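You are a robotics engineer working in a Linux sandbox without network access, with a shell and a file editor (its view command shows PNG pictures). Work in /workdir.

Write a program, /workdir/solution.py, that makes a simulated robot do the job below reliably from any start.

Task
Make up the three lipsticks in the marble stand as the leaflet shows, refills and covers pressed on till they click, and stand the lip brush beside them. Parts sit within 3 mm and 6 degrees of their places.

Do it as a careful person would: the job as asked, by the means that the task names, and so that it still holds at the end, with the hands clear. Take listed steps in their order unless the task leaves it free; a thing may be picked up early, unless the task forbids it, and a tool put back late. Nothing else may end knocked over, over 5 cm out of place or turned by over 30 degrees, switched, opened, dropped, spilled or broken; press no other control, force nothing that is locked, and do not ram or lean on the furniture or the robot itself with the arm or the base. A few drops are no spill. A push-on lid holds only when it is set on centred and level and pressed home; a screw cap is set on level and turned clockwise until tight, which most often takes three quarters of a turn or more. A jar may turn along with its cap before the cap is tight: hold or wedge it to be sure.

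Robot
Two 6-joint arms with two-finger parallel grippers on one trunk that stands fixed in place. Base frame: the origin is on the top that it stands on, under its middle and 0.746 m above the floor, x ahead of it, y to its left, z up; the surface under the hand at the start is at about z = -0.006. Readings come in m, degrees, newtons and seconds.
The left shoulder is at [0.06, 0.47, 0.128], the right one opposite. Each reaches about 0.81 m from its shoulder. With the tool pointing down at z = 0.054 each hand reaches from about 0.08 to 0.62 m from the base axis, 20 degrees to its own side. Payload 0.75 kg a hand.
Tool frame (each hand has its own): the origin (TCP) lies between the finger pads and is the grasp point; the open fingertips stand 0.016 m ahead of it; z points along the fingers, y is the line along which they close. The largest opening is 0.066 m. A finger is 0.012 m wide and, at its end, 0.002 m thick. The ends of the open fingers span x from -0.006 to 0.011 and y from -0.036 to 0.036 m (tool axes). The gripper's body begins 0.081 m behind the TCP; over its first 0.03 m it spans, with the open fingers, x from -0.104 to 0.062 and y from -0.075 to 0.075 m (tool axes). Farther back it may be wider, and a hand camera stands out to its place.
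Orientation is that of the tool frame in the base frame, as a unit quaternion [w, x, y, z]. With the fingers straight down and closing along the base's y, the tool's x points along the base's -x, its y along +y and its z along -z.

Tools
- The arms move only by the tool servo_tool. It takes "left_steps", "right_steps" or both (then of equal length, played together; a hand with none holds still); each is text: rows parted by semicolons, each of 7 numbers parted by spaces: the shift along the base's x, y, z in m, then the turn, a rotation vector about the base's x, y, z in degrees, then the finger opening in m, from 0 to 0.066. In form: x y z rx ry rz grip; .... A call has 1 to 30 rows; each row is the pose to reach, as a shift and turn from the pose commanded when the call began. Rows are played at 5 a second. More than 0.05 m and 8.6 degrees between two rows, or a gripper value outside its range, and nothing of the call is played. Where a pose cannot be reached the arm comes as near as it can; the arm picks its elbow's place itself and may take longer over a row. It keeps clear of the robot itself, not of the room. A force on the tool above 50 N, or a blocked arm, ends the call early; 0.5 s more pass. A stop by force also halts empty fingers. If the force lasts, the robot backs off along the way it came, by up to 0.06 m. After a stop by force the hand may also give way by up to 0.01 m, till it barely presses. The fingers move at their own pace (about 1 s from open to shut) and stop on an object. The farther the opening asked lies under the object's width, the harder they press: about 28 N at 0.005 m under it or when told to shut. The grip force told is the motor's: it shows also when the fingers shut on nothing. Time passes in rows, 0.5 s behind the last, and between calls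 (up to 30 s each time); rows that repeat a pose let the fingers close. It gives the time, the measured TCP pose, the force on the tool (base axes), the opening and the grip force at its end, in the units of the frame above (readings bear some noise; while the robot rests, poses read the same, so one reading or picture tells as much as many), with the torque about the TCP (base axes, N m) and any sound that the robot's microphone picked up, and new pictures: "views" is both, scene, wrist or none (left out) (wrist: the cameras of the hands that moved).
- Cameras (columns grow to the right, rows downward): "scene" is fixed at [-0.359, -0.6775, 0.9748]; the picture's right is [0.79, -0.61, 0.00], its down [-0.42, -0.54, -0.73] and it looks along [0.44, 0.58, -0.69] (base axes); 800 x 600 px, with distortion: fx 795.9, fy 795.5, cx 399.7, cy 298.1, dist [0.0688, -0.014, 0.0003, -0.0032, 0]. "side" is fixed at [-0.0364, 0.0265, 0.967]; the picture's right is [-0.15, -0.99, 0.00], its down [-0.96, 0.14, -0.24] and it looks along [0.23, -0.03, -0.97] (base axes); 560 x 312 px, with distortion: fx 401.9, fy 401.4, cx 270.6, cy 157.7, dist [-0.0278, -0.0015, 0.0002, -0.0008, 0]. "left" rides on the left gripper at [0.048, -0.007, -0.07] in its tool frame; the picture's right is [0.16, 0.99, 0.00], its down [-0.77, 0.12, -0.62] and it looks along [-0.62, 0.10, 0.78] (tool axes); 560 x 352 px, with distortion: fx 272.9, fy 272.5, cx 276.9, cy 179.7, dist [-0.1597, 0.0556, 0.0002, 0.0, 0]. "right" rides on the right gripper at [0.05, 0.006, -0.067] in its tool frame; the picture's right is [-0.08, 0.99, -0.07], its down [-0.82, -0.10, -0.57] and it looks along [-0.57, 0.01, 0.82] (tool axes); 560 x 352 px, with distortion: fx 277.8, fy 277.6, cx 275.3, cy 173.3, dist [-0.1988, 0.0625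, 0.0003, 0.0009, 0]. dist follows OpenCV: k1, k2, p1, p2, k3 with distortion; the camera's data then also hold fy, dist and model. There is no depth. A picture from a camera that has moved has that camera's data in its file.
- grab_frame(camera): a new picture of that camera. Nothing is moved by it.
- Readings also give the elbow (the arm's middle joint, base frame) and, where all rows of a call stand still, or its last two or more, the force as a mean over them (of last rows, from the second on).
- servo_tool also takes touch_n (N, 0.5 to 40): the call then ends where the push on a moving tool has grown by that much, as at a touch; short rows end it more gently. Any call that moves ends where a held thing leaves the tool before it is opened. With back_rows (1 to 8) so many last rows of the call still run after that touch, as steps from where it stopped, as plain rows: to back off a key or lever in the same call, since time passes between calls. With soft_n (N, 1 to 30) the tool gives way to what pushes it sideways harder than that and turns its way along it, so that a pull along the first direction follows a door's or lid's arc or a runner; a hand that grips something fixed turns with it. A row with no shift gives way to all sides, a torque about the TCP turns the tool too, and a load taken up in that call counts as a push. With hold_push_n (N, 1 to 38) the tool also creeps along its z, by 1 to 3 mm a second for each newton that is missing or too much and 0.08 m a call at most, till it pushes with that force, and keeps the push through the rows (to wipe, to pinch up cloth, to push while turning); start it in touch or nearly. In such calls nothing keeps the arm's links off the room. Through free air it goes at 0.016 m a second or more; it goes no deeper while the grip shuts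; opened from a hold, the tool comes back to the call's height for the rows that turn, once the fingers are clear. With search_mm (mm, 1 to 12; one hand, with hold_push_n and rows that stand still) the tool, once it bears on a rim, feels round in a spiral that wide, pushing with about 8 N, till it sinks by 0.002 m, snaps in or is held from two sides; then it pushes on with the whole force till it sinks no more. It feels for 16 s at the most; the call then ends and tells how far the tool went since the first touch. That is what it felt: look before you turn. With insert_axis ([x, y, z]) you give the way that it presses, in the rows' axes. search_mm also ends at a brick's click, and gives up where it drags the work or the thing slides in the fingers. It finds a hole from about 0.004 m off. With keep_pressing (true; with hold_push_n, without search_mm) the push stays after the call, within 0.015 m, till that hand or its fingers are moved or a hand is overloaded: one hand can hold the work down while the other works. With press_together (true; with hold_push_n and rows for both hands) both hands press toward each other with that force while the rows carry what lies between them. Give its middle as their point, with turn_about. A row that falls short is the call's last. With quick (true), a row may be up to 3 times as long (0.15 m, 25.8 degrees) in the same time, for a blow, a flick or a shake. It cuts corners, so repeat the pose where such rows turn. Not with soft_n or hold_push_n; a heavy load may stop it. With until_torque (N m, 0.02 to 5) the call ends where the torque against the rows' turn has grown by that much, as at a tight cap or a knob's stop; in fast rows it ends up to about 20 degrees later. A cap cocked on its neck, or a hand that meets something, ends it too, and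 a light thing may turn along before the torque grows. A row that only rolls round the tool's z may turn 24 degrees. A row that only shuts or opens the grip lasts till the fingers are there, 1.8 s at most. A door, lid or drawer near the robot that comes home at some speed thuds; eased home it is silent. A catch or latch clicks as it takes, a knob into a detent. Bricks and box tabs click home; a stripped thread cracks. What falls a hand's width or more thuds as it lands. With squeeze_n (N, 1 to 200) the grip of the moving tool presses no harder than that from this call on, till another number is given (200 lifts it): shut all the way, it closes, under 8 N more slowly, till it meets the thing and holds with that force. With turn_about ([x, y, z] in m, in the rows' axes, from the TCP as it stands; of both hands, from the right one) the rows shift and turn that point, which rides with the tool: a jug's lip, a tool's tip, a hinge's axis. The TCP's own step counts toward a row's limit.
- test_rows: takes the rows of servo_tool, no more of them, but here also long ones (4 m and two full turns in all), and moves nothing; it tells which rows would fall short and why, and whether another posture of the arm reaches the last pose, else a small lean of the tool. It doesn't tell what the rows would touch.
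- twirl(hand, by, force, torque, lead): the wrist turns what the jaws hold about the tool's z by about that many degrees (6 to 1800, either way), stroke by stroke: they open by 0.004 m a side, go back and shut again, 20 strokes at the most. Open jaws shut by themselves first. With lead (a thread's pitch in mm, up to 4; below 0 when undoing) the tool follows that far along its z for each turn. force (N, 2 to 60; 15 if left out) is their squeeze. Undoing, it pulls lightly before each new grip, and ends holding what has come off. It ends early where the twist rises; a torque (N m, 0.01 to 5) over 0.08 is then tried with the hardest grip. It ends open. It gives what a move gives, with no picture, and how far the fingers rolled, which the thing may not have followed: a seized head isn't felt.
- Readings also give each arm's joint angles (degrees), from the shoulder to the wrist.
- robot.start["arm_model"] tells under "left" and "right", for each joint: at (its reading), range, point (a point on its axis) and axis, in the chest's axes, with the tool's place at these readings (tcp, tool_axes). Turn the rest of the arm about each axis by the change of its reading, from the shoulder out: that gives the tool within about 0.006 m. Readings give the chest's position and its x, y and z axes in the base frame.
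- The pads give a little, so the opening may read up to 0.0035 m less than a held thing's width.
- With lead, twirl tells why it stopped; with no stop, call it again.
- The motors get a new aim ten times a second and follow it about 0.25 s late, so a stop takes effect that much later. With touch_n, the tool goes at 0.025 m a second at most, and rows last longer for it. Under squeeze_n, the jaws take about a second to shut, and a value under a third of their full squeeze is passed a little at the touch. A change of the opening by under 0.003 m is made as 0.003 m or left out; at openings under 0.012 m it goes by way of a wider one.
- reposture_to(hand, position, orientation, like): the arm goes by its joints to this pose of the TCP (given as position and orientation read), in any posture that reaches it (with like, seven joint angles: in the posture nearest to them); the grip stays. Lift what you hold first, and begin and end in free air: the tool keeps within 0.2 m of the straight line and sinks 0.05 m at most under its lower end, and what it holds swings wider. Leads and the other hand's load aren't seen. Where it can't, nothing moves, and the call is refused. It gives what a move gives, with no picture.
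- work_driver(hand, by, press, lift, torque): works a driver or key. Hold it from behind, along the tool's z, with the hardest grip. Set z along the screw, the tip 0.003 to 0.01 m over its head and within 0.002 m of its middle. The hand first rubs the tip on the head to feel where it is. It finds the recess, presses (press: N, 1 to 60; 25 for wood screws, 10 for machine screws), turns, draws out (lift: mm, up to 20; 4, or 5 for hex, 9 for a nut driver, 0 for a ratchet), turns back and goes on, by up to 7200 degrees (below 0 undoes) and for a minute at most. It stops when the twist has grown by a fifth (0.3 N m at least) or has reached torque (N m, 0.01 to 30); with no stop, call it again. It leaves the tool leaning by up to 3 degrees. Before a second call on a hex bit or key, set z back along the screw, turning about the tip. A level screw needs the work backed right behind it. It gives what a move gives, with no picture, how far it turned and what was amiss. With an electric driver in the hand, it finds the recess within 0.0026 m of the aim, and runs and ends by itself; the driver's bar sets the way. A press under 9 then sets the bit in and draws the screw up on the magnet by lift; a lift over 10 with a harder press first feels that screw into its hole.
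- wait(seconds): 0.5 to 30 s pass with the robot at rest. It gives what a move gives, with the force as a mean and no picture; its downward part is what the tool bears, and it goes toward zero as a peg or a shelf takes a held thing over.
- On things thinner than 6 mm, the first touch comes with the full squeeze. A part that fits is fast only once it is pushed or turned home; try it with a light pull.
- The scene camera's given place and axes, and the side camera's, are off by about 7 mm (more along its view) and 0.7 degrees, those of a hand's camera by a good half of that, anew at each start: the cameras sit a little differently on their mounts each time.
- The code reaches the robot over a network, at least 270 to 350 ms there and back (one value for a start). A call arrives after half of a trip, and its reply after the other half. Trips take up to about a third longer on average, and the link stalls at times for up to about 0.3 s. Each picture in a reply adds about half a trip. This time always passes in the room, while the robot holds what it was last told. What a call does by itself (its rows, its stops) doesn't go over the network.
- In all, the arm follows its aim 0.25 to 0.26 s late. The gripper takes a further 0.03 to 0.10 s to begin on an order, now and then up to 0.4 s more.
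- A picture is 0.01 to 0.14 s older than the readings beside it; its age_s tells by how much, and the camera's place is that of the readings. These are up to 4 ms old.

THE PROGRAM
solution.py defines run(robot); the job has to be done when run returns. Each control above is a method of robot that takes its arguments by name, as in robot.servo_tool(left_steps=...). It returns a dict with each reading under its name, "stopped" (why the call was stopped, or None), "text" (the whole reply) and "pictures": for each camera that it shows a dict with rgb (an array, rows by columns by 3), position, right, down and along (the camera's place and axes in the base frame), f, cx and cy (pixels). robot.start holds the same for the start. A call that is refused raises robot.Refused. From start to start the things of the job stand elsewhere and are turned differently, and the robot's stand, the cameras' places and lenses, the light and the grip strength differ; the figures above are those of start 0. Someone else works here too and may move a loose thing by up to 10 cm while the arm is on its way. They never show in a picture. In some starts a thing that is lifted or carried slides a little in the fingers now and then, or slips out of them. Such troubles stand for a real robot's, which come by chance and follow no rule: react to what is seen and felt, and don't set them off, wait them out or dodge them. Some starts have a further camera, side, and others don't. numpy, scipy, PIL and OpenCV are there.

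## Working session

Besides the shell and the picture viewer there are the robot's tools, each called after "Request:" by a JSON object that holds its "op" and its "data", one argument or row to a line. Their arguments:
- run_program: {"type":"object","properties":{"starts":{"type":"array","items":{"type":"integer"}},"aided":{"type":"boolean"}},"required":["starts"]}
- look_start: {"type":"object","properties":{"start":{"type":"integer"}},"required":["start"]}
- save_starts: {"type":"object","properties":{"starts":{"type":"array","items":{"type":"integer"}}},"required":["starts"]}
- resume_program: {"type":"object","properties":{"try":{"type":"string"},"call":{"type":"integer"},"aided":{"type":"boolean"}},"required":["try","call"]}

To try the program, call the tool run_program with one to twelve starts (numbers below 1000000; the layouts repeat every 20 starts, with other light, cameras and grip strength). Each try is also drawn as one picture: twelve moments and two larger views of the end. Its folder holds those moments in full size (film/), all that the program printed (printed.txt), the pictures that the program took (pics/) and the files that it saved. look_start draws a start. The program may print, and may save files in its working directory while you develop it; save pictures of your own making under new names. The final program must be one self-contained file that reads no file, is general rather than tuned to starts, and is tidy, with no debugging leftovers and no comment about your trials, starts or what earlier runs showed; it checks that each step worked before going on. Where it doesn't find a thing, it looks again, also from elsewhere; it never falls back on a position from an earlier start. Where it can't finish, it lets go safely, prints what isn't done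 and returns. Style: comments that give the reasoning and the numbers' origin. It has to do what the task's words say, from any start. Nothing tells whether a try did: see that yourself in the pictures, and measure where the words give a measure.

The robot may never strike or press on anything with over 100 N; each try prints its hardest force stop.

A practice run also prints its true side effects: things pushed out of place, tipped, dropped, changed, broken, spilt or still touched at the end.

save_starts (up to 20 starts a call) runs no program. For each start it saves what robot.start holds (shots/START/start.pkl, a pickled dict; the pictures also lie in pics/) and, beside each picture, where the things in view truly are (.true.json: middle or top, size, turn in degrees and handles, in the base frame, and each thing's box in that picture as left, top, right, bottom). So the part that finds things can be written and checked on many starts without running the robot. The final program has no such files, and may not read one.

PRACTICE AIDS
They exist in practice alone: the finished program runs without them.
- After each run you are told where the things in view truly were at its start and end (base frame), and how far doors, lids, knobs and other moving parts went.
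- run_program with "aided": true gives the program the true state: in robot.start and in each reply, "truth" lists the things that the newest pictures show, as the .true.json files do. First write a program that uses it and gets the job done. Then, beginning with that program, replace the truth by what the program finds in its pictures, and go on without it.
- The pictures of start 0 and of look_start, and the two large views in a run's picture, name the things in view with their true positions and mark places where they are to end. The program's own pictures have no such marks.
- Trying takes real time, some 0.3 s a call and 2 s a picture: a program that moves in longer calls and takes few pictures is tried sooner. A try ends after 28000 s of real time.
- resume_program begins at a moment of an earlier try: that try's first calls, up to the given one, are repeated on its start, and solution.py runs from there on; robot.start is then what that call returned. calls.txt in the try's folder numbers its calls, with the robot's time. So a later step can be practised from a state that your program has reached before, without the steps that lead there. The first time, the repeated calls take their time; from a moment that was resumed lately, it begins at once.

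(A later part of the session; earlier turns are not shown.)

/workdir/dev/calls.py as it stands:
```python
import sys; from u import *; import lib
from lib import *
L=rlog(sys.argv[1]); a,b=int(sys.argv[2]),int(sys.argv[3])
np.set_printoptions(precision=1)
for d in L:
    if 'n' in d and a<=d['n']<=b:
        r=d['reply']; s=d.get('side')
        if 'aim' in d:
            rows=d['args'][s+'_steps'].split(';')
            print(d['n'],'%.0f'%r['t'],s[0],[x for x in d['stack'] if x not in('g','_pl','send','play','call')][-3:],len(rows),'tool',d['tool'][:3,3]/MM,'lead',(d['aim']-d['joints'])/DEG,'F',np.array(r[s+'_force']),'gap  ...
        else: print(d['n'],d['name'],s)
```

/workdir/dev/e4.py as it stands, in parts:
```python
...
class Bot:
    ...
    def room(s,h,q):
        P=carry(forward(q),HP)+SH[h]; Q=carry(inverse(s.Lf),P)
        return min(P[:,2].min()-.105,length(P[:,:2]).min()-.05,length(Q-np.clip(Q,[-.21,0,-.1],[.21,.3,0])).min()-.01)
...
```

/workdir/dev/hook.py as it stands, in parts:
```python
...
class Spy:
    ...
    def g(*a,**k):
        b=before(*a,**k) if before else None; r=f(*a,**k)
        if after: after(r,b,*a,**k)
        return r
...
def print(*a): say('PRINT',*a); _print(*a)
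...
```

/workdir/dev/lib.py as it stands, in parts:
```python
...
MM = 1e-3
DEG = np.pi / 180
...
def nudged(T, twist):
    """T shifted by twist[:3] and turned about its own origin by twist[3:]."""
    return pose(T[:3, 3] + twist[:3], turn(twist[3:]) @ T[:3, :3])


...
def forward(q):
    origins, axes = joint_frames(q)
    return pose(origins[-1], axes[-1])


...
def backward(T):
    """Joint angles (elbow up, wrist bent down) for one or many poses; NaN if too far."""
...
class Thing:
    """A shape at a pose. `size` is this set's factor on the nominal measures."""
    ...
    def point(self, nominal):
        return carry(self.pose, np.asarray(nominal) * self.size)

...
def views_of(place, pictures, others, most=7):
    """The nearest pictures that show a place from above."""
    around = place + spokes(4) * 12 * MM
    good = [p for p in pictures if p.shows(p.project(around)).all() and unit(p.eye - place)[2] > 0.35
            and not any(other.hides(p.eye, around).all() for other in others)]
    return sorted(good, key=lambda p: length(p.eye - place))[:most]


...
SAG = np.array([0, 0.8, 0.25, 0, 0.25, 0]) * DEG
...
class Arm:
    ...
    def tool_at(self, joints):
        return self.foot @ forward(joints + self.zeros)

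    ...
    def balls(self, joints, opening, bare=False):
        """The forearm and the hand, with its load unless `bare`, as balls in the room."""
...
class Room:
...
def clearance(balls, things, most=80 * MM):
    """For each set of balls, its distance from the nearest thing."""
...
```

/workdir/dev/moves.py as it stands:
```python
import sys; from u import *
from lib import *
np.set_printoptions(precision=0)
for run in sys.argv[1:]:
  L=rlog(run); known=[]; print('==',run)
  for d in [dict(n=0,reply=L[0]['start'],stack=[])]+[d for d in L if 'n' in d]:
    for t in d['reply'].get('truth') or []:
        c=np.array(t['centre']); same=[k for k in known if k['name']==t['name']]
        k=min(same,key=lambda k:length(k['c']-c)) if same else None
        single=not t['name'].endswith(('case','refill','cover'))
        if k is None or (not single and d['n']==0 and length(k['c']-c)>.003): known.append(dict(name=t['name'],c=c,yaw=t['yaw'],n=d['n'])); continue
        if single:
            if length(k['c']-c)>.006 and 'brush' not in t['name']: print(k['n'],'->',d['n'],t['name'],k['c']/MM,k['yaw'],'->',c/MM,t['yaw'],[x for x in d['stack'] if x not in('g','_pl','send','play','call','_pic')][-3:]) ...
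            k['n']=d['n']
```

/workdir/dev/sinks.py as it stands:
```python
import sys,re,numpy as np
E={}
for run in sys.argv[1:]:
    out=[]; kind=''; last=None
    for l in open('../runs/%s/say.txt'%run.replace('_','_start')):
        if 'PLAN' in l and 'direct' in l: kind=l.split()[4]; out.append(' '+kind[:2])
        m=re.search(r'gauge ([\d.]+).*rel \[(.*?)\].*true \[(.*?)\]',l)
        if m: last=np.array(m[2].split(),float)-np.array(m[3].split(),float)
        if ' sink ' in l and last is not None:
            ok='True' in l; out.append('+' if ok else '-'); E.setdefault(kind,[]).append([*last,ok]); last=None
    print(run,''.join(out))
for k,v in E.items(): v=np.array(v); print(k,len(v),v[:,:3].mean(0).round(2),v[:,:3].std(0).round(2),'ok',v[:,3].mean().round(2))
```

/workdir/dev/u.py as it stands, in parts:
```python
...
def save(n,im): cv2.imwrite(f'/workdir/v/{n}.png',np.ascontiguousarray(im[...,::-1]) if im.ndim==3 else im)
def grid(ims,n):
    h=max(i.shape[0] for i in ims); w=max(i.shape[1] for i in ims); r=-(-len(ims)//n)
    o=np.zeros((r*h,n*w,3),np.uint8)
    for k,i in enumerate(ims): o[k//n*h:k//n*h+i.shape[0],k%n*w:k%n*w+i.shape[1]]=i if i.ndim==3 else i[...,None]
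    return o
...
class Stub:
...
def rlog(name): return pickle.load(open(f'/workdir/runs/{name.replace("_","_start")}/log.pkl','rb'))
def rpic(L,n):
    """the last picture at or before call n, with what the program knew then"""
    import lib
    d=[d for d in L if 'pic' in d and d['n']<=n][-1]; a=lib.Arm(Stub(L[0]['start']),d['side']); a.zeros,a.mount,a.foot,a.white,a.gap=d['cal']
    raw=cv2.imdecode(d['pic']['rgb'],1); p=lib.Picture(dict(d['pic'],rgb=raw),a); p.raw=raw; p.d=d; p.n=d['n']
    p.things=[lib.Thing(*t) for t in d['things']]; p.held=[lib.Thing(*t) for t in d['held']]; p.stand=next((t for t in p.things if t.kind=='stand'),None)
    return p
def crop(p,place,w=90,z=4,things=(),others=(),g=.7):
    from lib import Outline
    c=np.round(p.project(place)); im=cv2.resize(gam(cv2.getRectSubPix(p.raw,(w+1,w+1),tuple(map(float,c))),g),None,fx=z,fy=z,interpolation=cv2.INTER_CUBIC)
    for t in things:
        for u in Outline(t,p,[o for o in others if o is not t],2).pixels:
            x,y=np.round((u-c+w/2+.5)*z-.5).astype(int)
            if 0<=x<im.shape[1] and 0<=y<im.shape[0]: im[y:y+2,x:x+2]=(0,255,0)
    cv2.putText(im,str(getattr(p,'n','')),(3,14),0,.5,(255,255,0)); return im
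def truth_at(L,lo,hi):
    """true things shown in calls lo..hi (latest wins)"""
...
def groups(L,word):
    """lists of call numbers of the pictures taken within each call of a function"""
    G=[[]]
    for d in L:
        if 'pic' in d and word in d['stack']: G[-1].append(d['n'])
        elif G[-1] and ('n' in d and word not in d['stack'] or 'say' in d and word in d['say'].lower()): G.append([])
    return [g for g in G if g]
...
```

Request:
{"op": "run_program", "data": {
  "starts": [20,25,27,28,33,35,36,39],
  "aided": true
}}

```text
start 20: the program ran to its end; ended at 3188 s after 1263 calls; force stops 0; side effects: none; picture: runs/018_start20/film.png
truly, at the start (base frame, m): marble lipstick stand middle [0.157, -0.012, 0.009], turned 0.0 degrees; lipstick case middle [0.15, 0.177, 0.019], turned 163.0 degrees; lipstick case middle [0.349, 0.148, 0.019], turned 79.0 degrees; lipstick case middle [0.249, 0.149, 0.019], turned 122.0 degrees; lip brush middle [0.302, -0.077, 0.052], turned -180.0 degrees; lipstick refill middle [0.36, -0.011, 0.001], turned -104.0 degrees; lipstick cover middle [0.18, -0.126, 0.009], turned 92.0 degrees; lipstick refill middle [0.307, -0.032, 0.026], turned 13.0 degrees; lipstick cover middle [0.134, -0.177, 0.012], turned 123.0 degrees; lipstick refill middle [0.318, 0.057, 0.026], turned 50.0 degrees; lipstick cover middle [0.265, -0.153, 0.012], turned 96.0 degrees; lipstick leaflet middle [0.515, 0.045, 0.126], turned -93.0 degrees; refill rack middle [0.31, -0.01, 0.004], turned -97.0 degrees; case board middle [0.246, 0.17, -0.003], turned -94.0 degrees; cover board middle [0.214, -0.185, -0.003], turned -88.0 degrees
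truly, at the end (base frame, m): marble lipstick stand middle [0.156, -0.009, 0.009], turned 0.0 degrees; lipstick case middle [0.095, -0.008, 0.028], turned -90.0 degrees; lipstick case middle [0.138, -0.008, 0.028], turned 179.0 degrees; lipstick case middle [0.181, -0.009, 0.028], turned 180.0 degrees; lip brush middle [0.316, -0.089, 0.02], turned -30.0 degrees; lipstick refill middle [0.095, -0.008, 0.058], turned -15.0 degrees; lipstick cover middle [0.095, -0.008, 0.065], turned -1.0 degrees; lipstick refill middle [0.138, -0.008, 0.058], turned -24.0 degrees; lipstick cover middle [0.138, -0.008, 0.065], turned -1.0 degrees; lipstick refill middle [0.181, -0.009, 0.058], turned 47.0 degrees; lipstick cover middle [0.181, -0.009, 0.065], turned -1.0 degrees; cover board middle [0.214, -0.185, -0.003], turned -88.0 degrees; case board middle [0.246, 0.171, -0.003], turned -94.0 degrees
Setback: the white case slipped out of the fingers.
Setback: the navy cover slipped out of the fingers.
Setback: the black brush slipped out of the fingers.
Setback: no hand gets at the black brush.
Setback: a brush is not to be seen.
Setback: a brush is not to be seen.
Setback: a brush is not to be seen.
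Setback: a brush is not to be seen.
Setback: a brush is not to be seen.
Setback: a brush is not to be seen.
Not in place: black brush.
real 2916s

start 25: the program ran to its end; ended at 1942 s after 865 calls; force stops 0; side effects: none; picture: runs/018_start25/film.png
truly, at the start (base frame, m): marble lipstick stand middle [0.226, 0.013, 0.006], turned -18.0 degrees; lipstick case middle [0.35, 0.219, 0.016], turned 30.0 degrees; lipstick case middle [0.178, 0.195, 0.016], turned 72.0 degrees; lipstick case middle [0.188, 0.118, 0.01], turned 96.0 degrees; lip brush middle [0.349, -0.084, 0.046], turned -19.0 degrees; lipstick refill middle [0.355, -0.001, 0.021], turned 33.0 degrees; lipstick cover middle [0.379, -0.184, 0.009], turned 2.0 degrees; lipstick refill middle [0.352, -0.042, 0.021], turned 62.0 degrees; lipstick cover middle [0.173, -0.174, 0.009], turned 171.0 degrees; lipstick refill middle [0.358, 0.04, 0.021], turned 30.0 degrees; lipstick cover middle [0.283, -0.194, 0.009], turned -114.0 degrees; refill rack middle [0.353, -0.022, 0.001], turned -94.0 degrees; lipstick leaflet middle [0.547, -0.04, 0.124], turned -88.0 degrees; case board middle [0.263, 0.19, -0.005], turned -85.0 degrees; cover board middle [0.277, -0.176, -0.005], turned -93.0 degrees
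truly, at the end (base frame, m): marble lipstick stand middle [0.227, 0.022, 0.006], turned -20.0 degrees; lipstick case middle [0.173, 0.041, 0.023], turned 69.0 degrees; lipstick case middle [0.211, 0.028, 0.023], turned 69.0 degrees; lipstick case middle [0.248, 0.015, 0.023], turned -20.0 degrees; lip brush middle [0.282, 0.002, 0.05], turned -8.0 degrees; lipstick refill middle [0.173, 0.041, 0.052], turned 54.0 degrees; lipstick cover middle [0.173, 0.041, 0.058], turned -22.0 degrees; lipstick refill middle [0.211, 0.028, 0.052], turned 76.0 degrees; lipstick cover middle [0.211, 0.028, 0.058], turned -21.0 degrees; lipstick refill middle [0.248, 0.015, 0.052], turned -27.0 degrees; lipstick cover middle [0.248, 0.015, 0.058], turned -21.0 degrees; case board middle [0.263, 0.19, -0.005], turned -85.0 degrees; cover board middle [0.277, -0.176, -0.005], turned -93.0 degrees
Setback: the white case slipped out of the fingers.
The three lipsticks are made up, and the brush stands beside them.
real 1799s

start 27: the program ran to its end; ended at 2300 s after 1015 calls; force stops 0; side effects: none; picture: runs/018_start27/film.png
truly, at the start (base frame, m): marble lipstick stand middle [0.224, 0.116, 0.012], turned 32.0 degrees; lipstick case middle [0.2, 0.287, 0.023], turned -93.0 degrees; lipstick case middle [0.241, 0.231, 0.023], turned 142.0 degrees; lipstick case middle [0.161, 0.254, 0.017], turned 119.0 degrees; lip brush middle [0.363, 0.046, 0.056], turned -38.0 degrees; lipstick refill middle [0.412, 0.138, 0.005], turned -78.0 degrees; lipstick cover middle [0.416, -0.072, 0.015], turned 8.0 degrees; lipstick refill middle [0.426, 0.06, 0.005], turned 99.0 degrees; lipstick cover middle [0.221, -0.052, 0.015], turned 116.0 degrees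; lipstick refill middle [0.372, 0.221, 0.005], turned -12.0 degrees; lipstick cover middle [0.302, -0.09, 0.015], turned 39.0 degrees; cover board middle [0.315, -0.068, 0.0], turned -82.0 degrees; case board middle [0.275, 0.278, 0.0], turned -70.0 degrees; refill rack middle [0.37, 0.113, 0.007], turned -96.0 degrees; lipstick leaflet middle [0.569, 0.173, 0.13], turned -84.0 degrees
truly, at the end (base frame, m): marble lipstick stand middle [0.226, 0.113, 0.012], turned 33.0 degrees; lipstick case middle [0.174, 0.08, 0.031], turned -56.0 degrees; lipstick case middle [0.211, 0.104, 0.031], turned -147.0 degrees; lipstick case middle [0.247, 0.126, 0.031], turned 123.0 degrees; lip brush middle [0.281, 0.148, 0.06], turned 100.0 degrees; lipstick refill middle [0.174, 0.08, 0.062], turned -38.0 degrees; lipstick cover middle [0.174, 0.08, 0.069], turned -55.0 degrees; lipstick refill middle [0.211, 0.104, 0.062], turned -63.0 degrees; lipstick cover middle [0.211, 0.104, 0.069], turned -58.0 degrees; lipstick refill middle [0.247, 0.126, 0.062], turned 25.0 degrees; lipstick cover middle [0.247, 0.126, 0.069], turned 35.0 degrees; case board middle [0.277, 0.276, 0.0], turned -70.0 degrees
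Setback: the white case slipped out of the fingers.
Setback: the pink refill slipped out of the fingers.
Setback: the teal cover slipped out of the fingers.
Setback: the black brush slipped out of the fingers.
The three lipsticks are made up, and the brush stands beside them.
real 2014s

start 28: the program ran to its end; ended at 2918 s after 1211 calls; force stops 0; side effects: none; picture: runs/018_start28/film.png
truly, at the start (base frame, m): marble lipstick stand middle [0.136, -0.014, 0.006], turned -99.0 degrees; lipstick case middle [0.325, 0.175, 0.016], turned 28.0 degrees; lipstick case middle [0.288, 0.16, 0.016], turned 30.0 degrees; lipstick case middle [0.221, 0.177, 0.016], turned 75.0 degrees; lip brush middle [0.258, -0.103, 0.049], turned 9.0 degrees; lipstick refill middle [0.316, -0.097, -0.002], turned -115.0 degrees; lipstick cover middle [0.156, -0.145, 0.006], turned 84.0 degrees; lipstick refill middle [0.267, -0.014, 0.022], turned -40.0 degrees; lipstick cover middle [0.067, -0.181, 0.008], turned 160.0 degrees; lipstick refill middle [0.272, 0.031, 0.022], turned 137.0 degrees; lipstick cover middle [0.27, -0.216, 0.008], turned -3.0 degrees; lipstick leaflet middle [0.459, -0.062, 0.123], turned -97.0 degrees; refill rack middle [0.265, -0.036, 0.0], turned -96.0 degrees; case board middle [0.236, 0.141, -0.007], turned -91.0 degrees; cover board middle [0.166, -0.198, -0.007], turned -96.0 degrees
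truly, at the end (base frame, m): marble lipstick stand middle [0.136, -0.011, 0.006], turned -99.0 degrees; lipstick case middle [0.146, 0.049, 0.024], turned -100.0 degrees; lipstick case middle [0.139, 0.008, 0.024], turned 80.0 degrees; lipstick case middle [0.132, -0.035, 0.024], turned 80.0 degrees; lip brush middle [0.125, -0.074, 0.053], turned 174.0 degrees; lipstick refill middle [0.146, 0.049, 0.055], turned 38.0 degrees; lipstick cover middle [0.146, 0.049, 0.062], turned 169.0 degrees; lipstick refill middle [0.139, 0.008, 0.055], turned 115.0 degrees; lipstick cover middle [0.139, 0.008, 0.062], turned -10.0 degrees; lipstick refill middle [0.132, -0.035, 0.055], turned 96.0 degrees; lipstick cover middle [0.132, -0.035, 0.062], turned -10.0 degrees; cover board middle [0.167, -0.194, -0.007], turned -96.0 degrees
Setback: the white case slipped out of the fingers.
Setback: the navy cover slipped out of the fingers.
Setback: no hand gets at the navy cover.
Setback: the navy cover is no longer where it was.
Setback: the black brush slipped out of the fingers.
Setback: no hand gets at the black brush.
The three lipsticks are made up, and the brush stands beside them.
real 2451s

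start 33: the program ran to its end; ended at 2199 s after 980 calls; force stops 0; side effects: none; picture: runs/018_start33/film.png
truly, at the start (base frame, m): marble lipstick stand middle [0.297, 0.001, 0.008], turned -83.0 degrees; lipstick case middle [0.314, 0.246, 0.019], turned 99.0 degrees; lipstick case middle [0.237, 0.185, 0.019], turned 87.0 degrees; lipstick case middle [0.259, 0.142, 0.012], turned 86.0 degrees; lip brush middle [0.407, -0.047, 0.052], turned -142.0 degrees; lipstick refill middle [0.442, 0.038, 0.025], turned -35.0 degrees; lipstick cover middle [0.447, -0.157, 0.011], turned 5.0 degrees; lipstick refill middle [0.425, -0.005, 0.025], turned -152.0 degrees; lipstick cover middle [0.225, -0.125, 0.01], turned -174.0 degrees; lipstick refill middle [0.46, 0.08, 0.025], turned 4.0 degrees; lipstick cover middle [0.356, -0.138, 0.025], turned 73.0 degrees; case board middle [0.324, 0.222, -0.005], turned -89.0 degrees; cover board middle [0.343, -0.141, -0.005], turned -84.0 degrees; refill rack middle [0.434, 0.016, 0.002], turned -112.0 degrees; lipstick leaflet middle [0.612, -0.009, 0.125], turned -95.0 degrees
truly, at the end (base frame, m): marble lipstick stand middle [0.3, 0.003, 0.008], turned -83.0 degrees; lipstick case middle [0.293, 0.065, 0.027], turned -81.0 degrees; lipstick case middle [0.298, 0.022, 0.027], turned -83.0 degrees; lipstick case middle [0.303, -0.022, 0.027], turned -173.0 degrees; lip brush middle [0.308, -0.062, 0.056], turned -45.0 degrees; lipstick cover middle [0.293, 0.065, 0.065], turned -170.0 degrees; lipstick refill middle [0.298, 0.022, 0.058], turned 115.0 degrees; lipstick cover middle [0.298, 0.022, 0.065], turned -172.0 degrees; lipstick cover middle [0.303, -0.022, 0.065], turned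 -174.0 degrees; case board middle [0.325, 0.221, -0.005], turned -89.0 degrees
Setback: the teal case slipped out of the fingers.
Setback: the left arm is at the end of its reach.
Setback: the purple refill slipped out of the fingers.
The three lipsticks are made up, and the brush stands beside them.
real 1899s

start 35: the program ran to its end; ended at 6214 s after 2542 calls; force stops 0; side effects: none; picture: runs/018_start35/film.png
truly, at the start (base frame, m): marble lipstick stand middle [0.235, 0.014, 0.01], turned -131.0 degrees; lipstick case middle [0.333, 0.162, 0.021], turned 38.0 degrees; lipstick case middle [0.387, 0.175, 0.021], turned -76.0 degrees; lipstick case middle [0.392, 0.235, 0.021], turned 72.0 degrees; lip brush middle [0.371, -0.042, 0.051], turned 112.0 degrees; lipstick refill middle [0.369, 0.0, 0.026], turned 5.0 degrees; lipstick cover middle [0.216, -0.174, 0.014], turned -112.0 degrees; lipstick refill middle [0.426, 0.113, 0.003], turned 110.0 degrees; lipstick cover middle [0.153, -0.178, 0.013], turned -100.0 degrees; lipstick refill middle [0.367, 0.041, 0.026], turned 26.0 degrees; lipstick cover middle [0.339, -0.134, 0.014], turned 68.0 degrees; refill rack middle [0.368, 0.02, 0.006], turned -87.0 degrees; cover board middle [0.266, -0.153, -0.001], turned -100.0 degrees; lipstick leaflet middle [0.576, 0.085, 0.129], turned -97.0 degrees; case board middle [0.312, 0.204, -0.001], turned -96.0 degrees
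truly, at the end (base frame, m): marble lipstick stand middle [0.242, 0.006, 0.01], turned -131.0 degrees; lipstick case middle [0.279, 0.049, 0.028], turned 139.0 degrees; lipstick case middle [0.253, 0.019, 0.028], turned 50.0 degrees; lipstick case middle [0.227, -0.011, 0.028], turned -40.0 degrees; lip brush middle [0.352, -0.041, 0.021], turned -12.0 degrees; lipstick refill middle [0.279, 0.049, 0.056], turned 52.0 degrees; lipstick cover middle [0.279, 0.049, 0.064], turned -40.0 degrees; lipstick refill middle [0.253, 0.019, 0.056], turned -155.0 degrees; lipstick cover middle [0.253, 0.019, 0.063], turned -130.0 degrees; lipstick refill middle [0.227, -0.011, 0.056], turned 27.0 degrees; lipstick cover middle [0.227, -0.011, 0.063], turned -128.0 degrees; case board middle [0.313, 0.204, -0.001], turned -96.0 degrees; cover board middle [0.266, -0.153, -0.001], turned -100.0 degrees
Setback: the white case slipped out of the fingers.
Setback: the stand has moved.
Setback: the teal case does not go in.
Setback: stopped in row 8 (left hand): the force on the tool changed by as much as was asked; the commanded pose now lies on the row's line, as far along as the tool got.
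Setback: the teal case does not go in.
Setback: the teal case does not go in.
Setback: the stand has moved.
Setback: the black brush slipped out of the fingers.
Setback: a brush is not to be seen.
Setback: no hand gets at the black brush.
Setback: a brush is not to be seen.
Setback: a brush is not to be seen.
Setback: a brush is not to be seen.
Setback: a brush is not to be seen.
Setback: a brush is not to be seen.
Not in place: black brush.
real 6586s

start 36: the program ran to its end; ended at 2807 s after 1132 calls; force stops 0; side effects: none; picture: runs/018_start36/film.png
truly, at the start (base frame, m): marble lipstick stand middle [0.234, 0.017, 0.011], turned 46.0 degrees; lipstick case middle [0.273, 0.143, 0.022], turned 143.0 degrees; lipstick case middle [0.166, 0.167, 0.016], turned -156.0 degrees; lipstick case middle [0.29, 0.211, 0.022], turned 136.0 degrees; lip brush middle [0.389, -0.059, 0.055], turned -125.0 degrees; lipstick refill middle [0.415, 0.123, 0.003], turned -90.0 degrees; lipstick cover middle [0.334, -0.164, 0.014], turned 82.0 degrees; lipstick refill middle [0.38, -0.015, 0.028], turned -32.0 degrees; lipstick cover middle [0.189, -0.135, 0.012], turned -176.0 degrees; lipstick refill middle [0.371, 0.03, 0.028], turned 70.0 degrees; lipstick cover middle [0.255, -0.103, 0.012], turned 94.0 degrees; cover board middle [0.305, -0.157, -0.001], turned -86.0 degrees; refill rack middle [0.375, 0.008, 0.006], turned -79.0 degrees; case board middle [0.288, 0.183, -0.001], turned -92.0 degrees; lipstick leaflet middle [0.568, 0.082, 0.128], turned -85.0 degrees
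truly, at the end (base frame, m): marble lipstick stand middle [0.234, 0.017, 0.011], turned 46.0 degrees; lipstick case middle [0.191, -0.027, 0.03], turned 46.0 degrees; lipstick case middle [0.221, 0.004, 0.03], turned 136.0 degrees; lipstick case middle [0.251, 0.035, 0.03], turned 46.0 degrees; lip brush middle [0.279, 0.064, 0.059], turned 123.0 degrees; lipstick cover middle [0.191, -0.027, 0.068], turned -133.0 degrees; lipstick cover middle [0.221, 0.004, 0.068], turned -134.0 degrees; lipstick refill middle [0.251, 0.035, 0.061], turned 92.0 degrees; lipstick cover middle [0.251, 0.035, 0.068], turned -45.0 degrees; case board middle [0.288, 0.183, -0.001], turned -92.0 degrees; cover board middle [0.305, -0.157, -0.001], turned -86.0 degrees
Setback: the purple refill slipped out of the fingers.
Setback: the teal cover slipped out of the fingers.
Setback: the black brush slipped out of the fingers.
Setback: a brush is not to be seen.
Setback: the black brush is no longer where it was.
Setback: the black brush slipped out of the fingers.
The three lipsticks are made up, and the brush stands beside them.
real 2419s

start 39: the program ran to its end; ended at 2126 s after 910 calls; force stops 0; side effects: none; picture: runs/018_start39/film.png
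truly, at the start (base frame, m): marble lipstick stand middle [0.167, 0.012, 0.006], turned -94.0 degrees; lipstick case middle [0.114, 0.133, 0.01], turned 74.0 degrees; lipstick case middle [0.198, 0.137, 0.01], turned -51.0 degrees; lipstick case middle [0.286, 0.226, 0.016], turned -10.0 degrees; lip brush middle [0.304, -0.032, 0.045], turned 50.0 degrees; lipstick refill middle [0.288, 0.006, 0.021], turned -75.0 degrees; lipstick cover middle [0.326, -0.153, 0.009], turned -7.0 degrees; lipstick refill middle [0.349, 0.092, -0.001], turned -96.0 degrees; lipstick cover middle [0.128, -0.106, 0.008], turned 89.0 degrees; lipstick refill middle [0.272, 0.043, 0.021], turned -11.0 degrees; lipstick cover middle [0.25, -0.171, 0.009], turned 87.0 degrees; lipstick leaflet middle [0.492, 0.077, 0.124], turned -88.0 degrees; refill rack middle [0.28, 0.025, 0.001], turned -66.0 degrees; case board middle [0.215, 0.213, -0.005], turned -85.0 degrees; cover board middle [0.231, -0.154, -0.005], turned -92.0 degrees
truly, at the end (base frame, m): marble lipstick stand middle [0.166, 0.025, 0.006], turned -97.0 degrees; lipstick case middle [0.173, 0.08, 0.023], turned -7.0 degrees; lipstick case middle [0.169, 0.041, 0.023], turned 173.0 degrees; lipstick case middle [0.164, 0.002, 0.023], turned 173.0 degrees; lip brush middle [0.16, -0.033, 0.049], turned -4.0 degrees; lipstick refill middle [0.173, 0.08, 0.051], turned -111.0 degrees; lipstick cover middle [0.173, 0.08, 0.057], turned -7.0 degrees; lipstick refill middle [0.169, 0.041, 0.051], turned -52.0 degrees; lipstick cover middle [0.169, 0.041, 0.057], turned -7.0 degrees; lipstick refill middle [0.164, 0.002, 0.051], turned -14.0 degrees; lipstick cover middle [0.164, 0.002, 0.057], turned -8.0 degrees;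 case board middle [0.224, 0.212, -0.005], turned -85.0 degrees
Setback: the navy case slipped out of the fingers.
Setback: the white cover slipped out of the fingers.
The three lipsticks are made up, and the brush stands beside them.
real 1947s
```

```bash
cd /workdir/dev && export OMP_NUM_THREADS=1 OPENBLAS_NUM_THREADS=1 && python sinks.py 017_23 017_24 017_26 017_29 017_31 017_32 017_34 017_38 | tail -8 | cut -c1-200; python sinks.py 018_20 018_25 018_27 018_28 018_33 018_36 018_39 | tail -8| cut -c1-200; python moves.py 018_25 018_39 018_35 | cut -c1-170; grep -n -E "PLAN|PRINT|DROP|DONE|SURVEY" ../runs/018_start35/say.txt | head -24 | cut -c1-150; grep -B4 "end of its reach" ../runs/018_start33/say.txt | cut -c1-200
```

```text
017_31  ca+ ca-+ ca+ re+ re+ re+ co++ co++ co co++ br br+
017_32  ca+ ca+ ca+ re re+ re-+ re----+ co++ co+-+ co co+-+ br br+
017_34  ca+ ca ca+ ca+ re+ re+ re+ co++ co++ co++ co co++ br br+
017_38  ca+ ca ca+ ca+ re+ re re+ re+ co++ co++ co+-+ br br+
case 25 [-0.01  0.03  0.32] [0.64 0.58 0.53] ok 0.96
refill 29 [-0.02  0.21  0.48] [0.44 0.56 0.49] ok 0.83
cover 61 [-0.11 -0.1   0.32] [0.59 0.54 0.5 ] ok 0.82
brush 8 [-0.27 -0.16  0.66] [0.36 0.56 0.44] ok 1.0
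018_28  ca+ ca ca+ ca+ re+ re+ re+ co++ co co++ co co++ br br+
018_33  ca ca+ ca+ ca+ re re+ re+ re+ co++ co++ co+-+ br+
018_36  ca+ ca+ ca+ re re+ re+ re+ co++ co co++ co++ br br br+
018_39  ca+ ca+ ca ca+ re+ re+ re-+ co+-+ co++ co+-+ br+
case 21 [ 0.02 -0.05  0.34] [0.57 0.51 0.53] ok 1.0
refill 22 [ 0.04 -0.02  0.61] [0.61 0.41 0.54] ok 0.95
cover 52 [ 0.18 -0.58  0.21] [0.59 0.75 0.67] ok 0.81
brush 6 [-0.12  0.07  0.63] [0.66 0.81 0.86] ok 1.0
== 018_25
689 -> 690 marble lipstick stand [226.  13.   6.] -18.0 -> [227.  19.   6.] -19.0 ['feel_in', 'settle', 'creep']
== 018_39
327 -> 328 case board [215. 213.  -5.] -85.0 -> [223. 212.  -5.] -85.0 ['lay_down', 'settle', 'creep']
691 -> 692 marble lipstick stand [167.  12.   6.] -94.0 -> [166.  19.   6.] -96.0 ['press_home', 'press_home', 'press']
882 -> 883 marble lipstick stand [166.  19.   6.] -96.0 -> [166.  25.   6.] -97.0 ['let_go', 'draw_off', 'set_fingers']
== 018_35
290 -> 291 marble lipstick stand [235.  14.  10.] -131.0 -> [242.  27.  10.] -131.0 ['feel_in', 'settle', 'creep']
293 -> 294 marble lipstick stand [242.  27.  10.] -131.0 -> [248.  32.  10.] -131.0 ['feel_in', 'settle', 'creep']
1023 -> 1024 marble lipstick stand [248.  32.  10.] -131.0 -> [252.  27.  10.] -131.0 ['feel_in', 'settle', 'creep']
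1930 -> 1931 marble lipstick stand [252.  27.  10.] -131.0 -> [242.   5.  10.] -131.0 ['_travel', 'travel', 'follow']
2:[105 281s] SURVEY stand 0.72 leaf 0.70 rack 0.64 re 0.75 re 0.82 br 0.85 re 0.77 co 0.75 ca 0.72 co 0.70 co 0.67 ca 0.64 ca 0.50
8:[143 393s] PLAN navy case direct left c2.5 lean 0 -0 w23
14:[176 451s]  DONE True true [-59.9 -0.3 3.2] y0 t0 stand [-0.0 -0.1 0.3]
15:[178 460s] PLAN white case direct left c2.5 lean 0 -0 w23
18:[188 483s] DROP white case late
19:[193 495s] PRINT Setback: the white case slipped out of the fingers.
20:[255 667s] SURVEY stand 0.67 leaf 0.73 rack 0.65 re 0.79 re 0.73 br 0.86 re 0.75 co 0.72 ca 0.72 co 0.70 co 0.70 ca 0.54
23:[273 745s] PLAN teal case direct left c6.8 lean 10 10 w23
45:[392 932s] PRINT Setback: the stand has moved.
46:[449 1093s] SURVEY stand 0.67 leaf 0.76 rack 0.64 re 0.81 re 0.84 br 0.88 co 0.75 re 0.69 co 0.66 co 0.61 ca 0.62
84:[700 1711s] PRINT Setback: the teal case does not go in.
85:[747 1817s] SURVEY stand 0.65 leaf 0.71 rack 0.66 re 0.80 re 0.81 br 0.75 co 0.76 co 0.73 co 0.65 re 0.63 ca 0.70
88:[772 1906s] PLAN teal case direct left c4.3 lean 0 -0 w23
96:[811 1999s] PRINT Setback: stopped in row 8 (left hand): the force on the tool changed by as much as was asked; the commanded pose now lies on the 
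97:[865 2139s] SURVEY stand 0.67 leaf 0.76 rack 0.65 re 0.78 re 0.72 br 0.77 co 0.76 co 0.71 co 0.65 re 0.62 ca 0.72
135:[1117 2755s] PRINT Setback: the teal case does not go in.
136:[1168 2882s] SURVEY stand 0.66 leaf 0.75 rack 0.67 re 0.80 re 0.79 br 0.82 co 0.77 re 0.69 co 0.68 co 0.67 ca 0.68
174:[1421 3516s] PRINT Setback: the teal case does not go in.
175:[1469 3628s] SURVEY stand 0.62 leaf 0.72 rack 0.63 re 0.49 re 0.70 br 0.81 co 0.73 co 0.73 re 0.70 co 0.67 ca 0.67
178:[1495 3726s] PLAN white case MOVE left c1.7 lean 4 -0 w23
182:[1521 3781s] PLAN white case direct left c7.2 lean 50 40 w23
190:[1564 3855s]  DONE True true [-18.0 0.1 3.2] y0 t0 stand [-0.1 0.6 0.1]
191:[1566 3863s] PLAN teal case MOVE left c1.1 lean 0 -0 w23
195:[1591 3920s] PLAN teal case direct left c2.3 lean 0 -0 w23
[357 861s]  look 0.57 [0.2 -0.2 -0.3 -0.0 0.0 1.2]
[366 879s]  gap 14.1 of 15.6
[368 886s] DROP purple refill late
[375 899s]  gauge 0.37 [-4.6 0.1 -9.9 -5.4 -9.1 0.0] rel [23.3 -3.2 50.9] t10 true [24.1 -1.0 35.5] y-20 t1
[375 899s] PRINT Setback: the left arm is at the end of its reach.
```

```bash
cd /workdir/dev && export OMP_NUM_THREADS=1 OPENBLAS_NUM_THREADS=1 && sed -n '21,31p;86,96p' ../runs/018_start35/say.txt | cut -c1-190; python calls.py 018_35 1929 1932; cat > t36.py <<'E'
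from u import *
import lib
ims=[]
L=rlog('018_35')
for n in (270,273,293,772):
    p=rpic(L,n); ims.append(crop(p,p.stand.point([.01,0,.01]),110,3,[t for t in p.things+p.held if t.kind=='case']))
print([(t['centre'],t['yaw'],t['tilt']) for t in p.d['reply']['truth'] if t['name'].endswith(('case'))])
for run in ('018_35','018_20'):
    L=rlog(run); g=groups(L,'survey')[-1][:16]; P=[rpic(L,n) for n in g]; b=[t for t in truth_at(L,g[0],g[-1]) if 'brush' in t['name']][0]; print(b['centre'],b['yaw'],b['tilt'],b['foot_top_z'])
    for p in lib.views_of(np.array(b['centre']),P,())[:2]: ims.append(crop(p,np.array(b['centre']),164,2))
    print(*[d['say'][:150] for d in L if 'say' in d and ('SURVEY' in d['say'] or 'brush' in d['say'])][-22:-8],sep='\n')
save('a',grid(ims,4))
E
python t36.py
```

```text
[265 724s] inspect case [386.9 234.4 20.6] 0.75 [0.1 0.2 0.1] lean 0 (-0.30 -0.13 0.26)
[273 745s] inspect case [235.4 15.0 35.5] 0.76 [-8.3 -1.2 -0.0] lean 90 (0.06 -0.03 0.65)
[273 745s] PLAN teal case direct left c6.8 lean 10 10 w23
[278 762s]  look 0.59 [0.0 -0.2 -0.2 -0.0 -0.0 0.2]
[283 772s]  gap 22.1 of 22.7
[290 786s]  gauge 0.64 [0.0 0.4 1.0 -0.1 0.2 -0.6] rel [25.4 -0.1 47.2] t1 true [25.4 -0.3 46.5] y0 t1
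[296 795s]  gauge 0.53 [1.3 -2.2 1.6 -0.5 -0.9 0.7] rel [24.7 2.2 24.8] t1 true [46.5 1.2 22.2] y1 t0
[303 806s]  sink False [1.1 -0.2 17.5]F2 [1.2 -0.4 17.3]F13 [1.3 -0.6 17.3]F13 P[1.3 -0.6 17.3]F16
[309 812s]  gauge 0.57 [-0.4 -0.7 -0.3 0.0 0.5 0.0] rel [23.9 -0.6 24.4] t1 true [47.1 -1.0 22.2] y0 t1
[314 820s]  sink False [-0.2 -0.1 17.4]F2 [0.5 -0.8 17.0]F14 [0.7 -1.1 17.2]F8 P[0.7 -1.2 17.1]F16
[318 823s]  gauge 0.61 [0.4 0.8 -0.1 0.6 -0.2 -0.1] rel [22.4 -0.3 24.5] t1 true [47.9 -0.4 22.2] y0 t0
[765 1890s] inspect case [229.9 14.6 34.4] 0.75 [-0.0 0.4 -0.2] lean 95 (0.02 -0.02 0.83)
[772 1906s] inspect teal case [261.0 197.0 20.9] 0.79 [0.3 3.3 -0.2] lean 0 (-0.22 -0.18 0.23)
[772 1906s] PLAN teal case direct left c4.3 lean 0 -0 w23
[777 1921s]  look 0.73 [0.4 -0.6 0.4 -0.0 -0.0 -0.3]
[782 1931s]  gap 22.3 of 22.7
[791 1952s]  gauge 0.66 [0.1 -0.4 -0.2 0.2 -0.1 1.6] rel [23.8 3.3 44.8] t1 true [23.5 3.6 44.3] y0 t1
[797 1964s]  gauge 0.69 [-0.5 0.8 0.3 0.3 0.1 -0.1] rel [25.7 4.8 43.4] t2 true [25.0 5.0 42.2] y-2 t3
[804 1983s]  sink False [1.6 -5.4 37.3]F30 [0.8 -4.4 37.7]F17 [0.5 -3.7 37.6]F20 P[0.6 -3.3 37.4]F29
[810 1994s]  gauge 0.61 [0.4 -0.2 0.4 1.0 -1.1 0.2] rel [26.1 3.2 43.2] t2 true [25.7 4.2 42.2] y-2 t3
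[811 1999s] STOPPED stopped in row 8 (left hand): the force on the tool changed by as much as was asked; the commanded pose now lies on the row's line, as far along as the tool got ['creep',
[811 1999s] PRINT Setback: stopped in row 8 (left hand): the force on the tool changed by as much as was asked; the commanded pose now lies on the row's line, as far along as the tool got.
1929 4608 l ['_travel', 'travel', 'follow'] 20 tool [345.4 361.3 245.6] lead [-0.1 -0.9 -0.7  0.3 -0.1 -0.4] F [ 1.  -0.3 -1.1] gap 65.5   
1930 4611 l ['_travel', 'travel', 'follow'] 11 tool [296.3 470.2 302.4] lead [-0.4 -0.9 -0.5  0.3 -0.3 -0.6] F [ 1.6  0.5 -2.2] gap 65.5   
1931 4619 r ['_travel', 'travel', 'follow'] 20 tool [210.8 -18.6 143.3] lead [ 0.1 -1.8 -0.1  0.1 -0.   0. ] F [3.8 5.5 0. ] gap 34.4 pop  
1932 4624 r ['_travel', 'travel', 'follow'] 20 tool [ 151.4 -160.7  145.7] lead [ 0.  -1.2  0.1  0.  -0.2  0.3] F [ 1.8  4.  -0.1] gap 34.4   
[([0.288, 0.073, 0.028], 139.0, 0), ([0.235, 0.015, 0.035], -41.0, 95), ([0.266, 0.201, 0.021], 90.0, 0)]
[0.352, -0.041, 0.021] -12.0 90 [0.013, 0.029]
[1469 3628s] SURVEY stand 0.62 leaf 0.72 rack 0.63 re 0.49 re 0.70 br 0.81 co 0.73 co 0.73 re 0.70 co 0.67 ca 0.67
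[2020 4818s] SURVEY stand 0.63 leaf 0.73 rack 0.75 br 0.83 co 0.76
[2156 5099s] inspect brush [364.9 -41.5 49.9] 0.79 [0.1 -0.7 0.4] lean 0 (0.00 0.00 1.00)
[2156 5099s] PLAN black brush direct right c1.8 lean 0 -0 w11
[2167 5123s] DROP black brush early
[2169 5128s] PRINT Setback: the black brush slipped out of the fingers.
[2218 5242s] SURVEY stand 0.61 leaf 0.77 rack 0.70
[2218 5242s] PRINT Setback: a brush is not to be seen.
[2268 5392s] SURVEY stand 0.62 leaf 0.74 rack 0.69 br 0.62
[2277 5434s] inspect brush [280.4 58.9 30.8] 0.54 [-3.8 0.8 -1.9] lean 174 (0.00 0.00 1.00)
[2277 5434s] PRINT Setback: no hand gets at the black brush.
[2327 5564s] SURVEY stand 0.60 leaf 0.74 rack 0.68
[2327 5564s] PRINT Setback: a brush is not to be seen.
[2375 5706s] SURVEY stand 0.62 leaf 0.76 rack 0.70
[0.316, -0.089, 0.02] -30.0 90 [0.013, 0.028]
[243 624s] SURVEY stand 0.67 leaf 0.69 rack 0.55 re 0.77 re 0.44 br 0.79 ca 0.69 co 0.69 re 0.68 co 0.67 ca 0.60 co 0.55
[665 1564s] SURVEY stand 0.56 leaf 0.72 rack 0.61 br 0.82 co 0.71 co 0.59
[836 1907s] inspect brush [301.7 -72.3 51.7] 0.78 [0.1 -0.0 -0.5] lean 0 (0.00 0.00 1.00)
[836 1907s] PLAN black brush direct right c1.5 lean 0 -0 w12
[846 1938s] DROP black brush early
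[848 1943s] PRINT Setback: the black brush slipped out of the fingers.
[899 2058s] SURVEY stand 0.61 leaf 0.73 rack 0.62 br 0.35
[909 2114s] inspect brush [329.5 -56.1 3.5] 0.31 [-1.7 -1.1 1.2] lean 90 (0.00 0.00 1.00)
[909 2114s] PRINT Setback: no hand gets at the black brush.
[977 2311s] SURVEY stand 0.61 leaf 0.67 rack 0.61
[977 2311s] PRINT Setback: a brush is not to be seen.
[1026 2456s] SURVEY stand 0.58 leaf 0.71 rack 0.63
[1026 2456s] PRINT Setback: a brush is not to be seen.
[1075 2600s] SURVEY stand 0.58 leaf 0.67 rack 0.55
```

View /workdir/v/a.png

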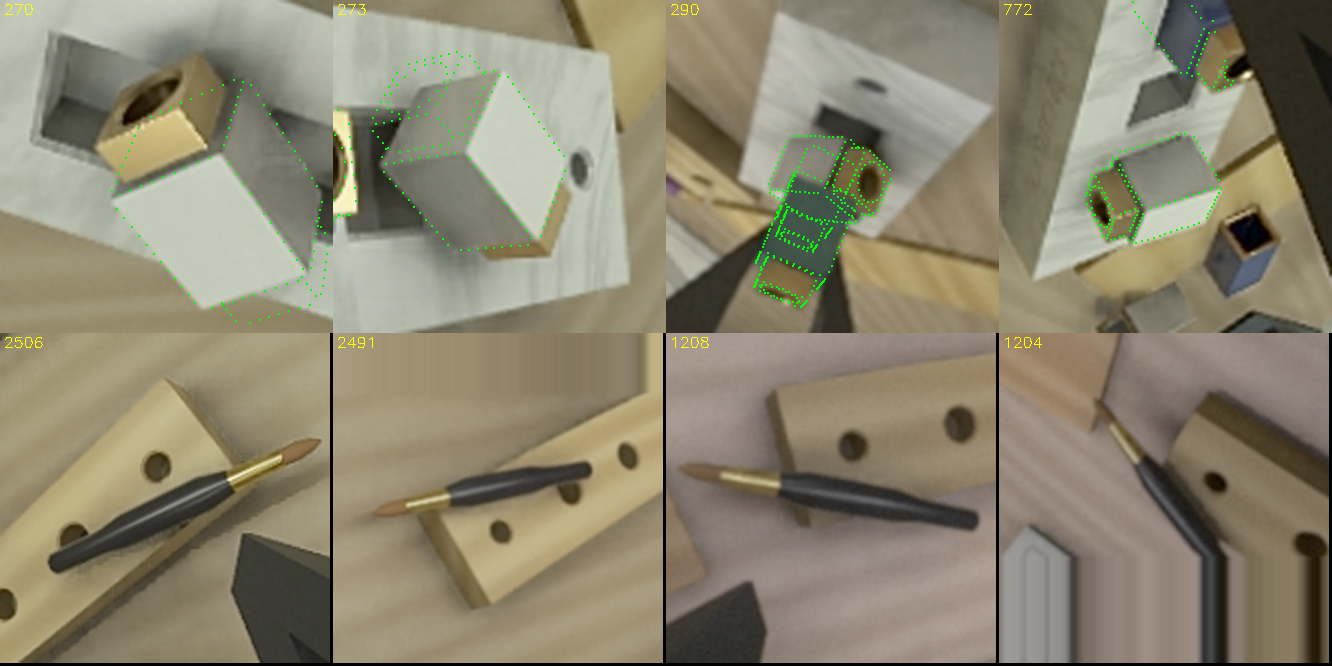

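```bash
cd /workdir/dev && export OMP_NUM_THREADS=1 OPENBLAS_NUM_THREADS=1 && grep -E "^\[(19[2-9]|20[0-3])" ../runs/018_start35/say.txt | cut -c1-150; cat > t42.py <<'E'
from u import *
import lib,sys
from lib import *
np.set_printoptions(precision=0)
L=rlog(sys.argv[1]); N=int(sys.argv[2]); room=Room(Stub(L[0]['start'])); A={a.side:a for a in room.arms}
for d in L:
    if d.get('n',1e9)>=N: continue
    if 'pic' in d: a=A[d['side']]; a.zeros,a.mount,a.foot=d['cal'][:3]; last=d
    if 'aim' in d: a=A[d['side']]; a.aim,a.joints=d['aim'],d['joints']
things=[Thing(*t) for t in last['things']]; d=[d for d in L if d.get('n')==N][0]; a=A[d['side']]
rows=np.array([r.split() for r in d['args'][a.side+'_steps'].split(';')],float); S=forward(a.aim)
for r in rows:
    q=backward(nudged(S,r[:6]*np.repeat([1,DEG],3)))+SAG; B=a.balls(q,r[6]); g=[clearance(B,[t]) for t in things]
    print(q/DEG,a.tool_at(q)[:3,3]/MM,'%.0f'%(min(g)/MM),things[np.argmin(g)].kind)
print(d['joints']/DEG,d['reply']['text'][:300])
E
python t42.py 018_35 1931
```

```text
[193 495s] PRINT Setback: the white case slipped out of the fingers.
[1921 4594s]  sink True [-0.6 -0.2 10.4]F-1 [-0.5 0.5 7.5]F2 [-0.3 0.8 3.9]F2 [-0.0 0.6 3.1]F1 [0.5 0.9 1.9]F1 [0.1 1.4 1.7]F2
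[1922 4596s] SOUND heard snap
[1922 4596s]  press True gap 21.4 [0.1 1.4 1.7]F2 P[-0.3 1.2 0.2]F9
[1928 4602s]  DONE True true [-60.7 0.1 40.1] y0 t0 stand [-0.6 -0.2 0.1]
[1930 4611s] PLAN white cover MOVE right c1.7 lean 14 -0 w23
[1931 4619s] SOUND heard pop
[1935 4627s]  look 0.65 [0.2 -0.1 -0.4 0.0 -0.0 0.4]
[1943 4643s]  gap 21.6 of 22.7
[1958 4674s] inspect white cover [250.1 -229.0 8.0] 0.60 [-0.5 -0.5 -0.2] lean 90 (-0.01 -0.00 0.62)
[1958 4674s] PLAN white cover direct right c4.3 lean 50 40 w23
[1964 4694s]  look 0.74 [-1.0 0.1 -0.4 -0.0 0.0 0.2]
[1970 4706s]  gap 21.4 of 22.7
[1975 4721s] PRINT Setback: the stand has moved.
[2020 4818s] SURVEY stand 0.63 leaf 0.73 rack 0.75 br 0.83 co 0.76
[2031 4864s]  gauge 0.54 [-1.0 -0.3 -0.2 0.9 -0.2 0.2] rel [-18.9 -0.6 110.6] t2 true [-18.8 -0.9 109.8] y0 t1
[2036 4871s]  gauge 0.61 [0.6 -0.9 0.5 -2.1 0.2 0.0] rel [-18.0 1.1 92.4] t2 true [-18.0 -0.2 91.9] y0 t1
[ 51.  48.  48.  50.  84. -92.] [292.  62. 117.] 14 cover
[ 52.  47.  50.  49.  84. -86.] [287.  60. 119.] 14 cover
[ 52.  45.  52.  48.  83. -81.] [283.  57. 122.] 15 cover
[ 53.  44.  54.  47.  83. -75.] [278.  55. 124.] 16 cover
[ 53.  42.  56.  46.  82. -70.] [274.  52. 126.] 18 cover
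[ 54.  41.  58.  44.  81. -64.] [269.  48. 128.] 19 cover
[ 54.  39.  59.  43.  81. -59.] [265.  45. 131.] 22 cover
[ 55.  38.  61.  42.  80. -53.] [260.  41. 133.] 27 cover
[ 55.  36.  63.  41.  79. -48.] [256.  37. 135.] 30 refill
[ 56.  35.  65.  40.  79. -42.] [251.  33. 137.] 32 refill
[ 56.  33.  67.  39.  78. -37.] [247.  29. 138.] 34 refill
[ 57.  31.  68.  38.  78. -31.] [242.  24. 140.] 38 refill
[ 57.  30.  70.  36.  77. -26.] [238.  19. 142.] 38 refill
[ 58.  28.  72.  35.  76. -20.] [233.  14. 144.] 39 refill
[ 58.  27.  74.  34.  76. -15.] [229.   9. 145.] 41 refill
[59. 25. 76. 33. 75. -9.] [225.   4. 146.] 43 refill
[59. 24. 78. 32. 74. -4.] [221.  -2. 148.] 45 refill
[60. 22. 79. 31. 74.  2.] [217.  -8. 149.] 49 refill
[60. 21. 81. 30. 73.  7.] [213. -14. 150.] 53 refill
[61. 19. 83. 28. 73. 13.] [209. -20. 151.] 59 refill
[61. 20. 83. 28. 72. 13.] t: 4618.6
left_position: [0.3009, 0.4706, 0.3031]
left_orientation: [0.059, 0.002, 0.998, -0.002]
left_force: [0.6, -0.1, -3.0]
left_moment: [-0.06, -0.14, -0.02]
left_finger_gap: 0.0655
left_gripper_force: 0.1
left_joint angles: [-0.3, -24.9, 0.0, 100.2, 0.3, 98.0, -0.6]
left_elbow: [-0.0132, 0.47,
```

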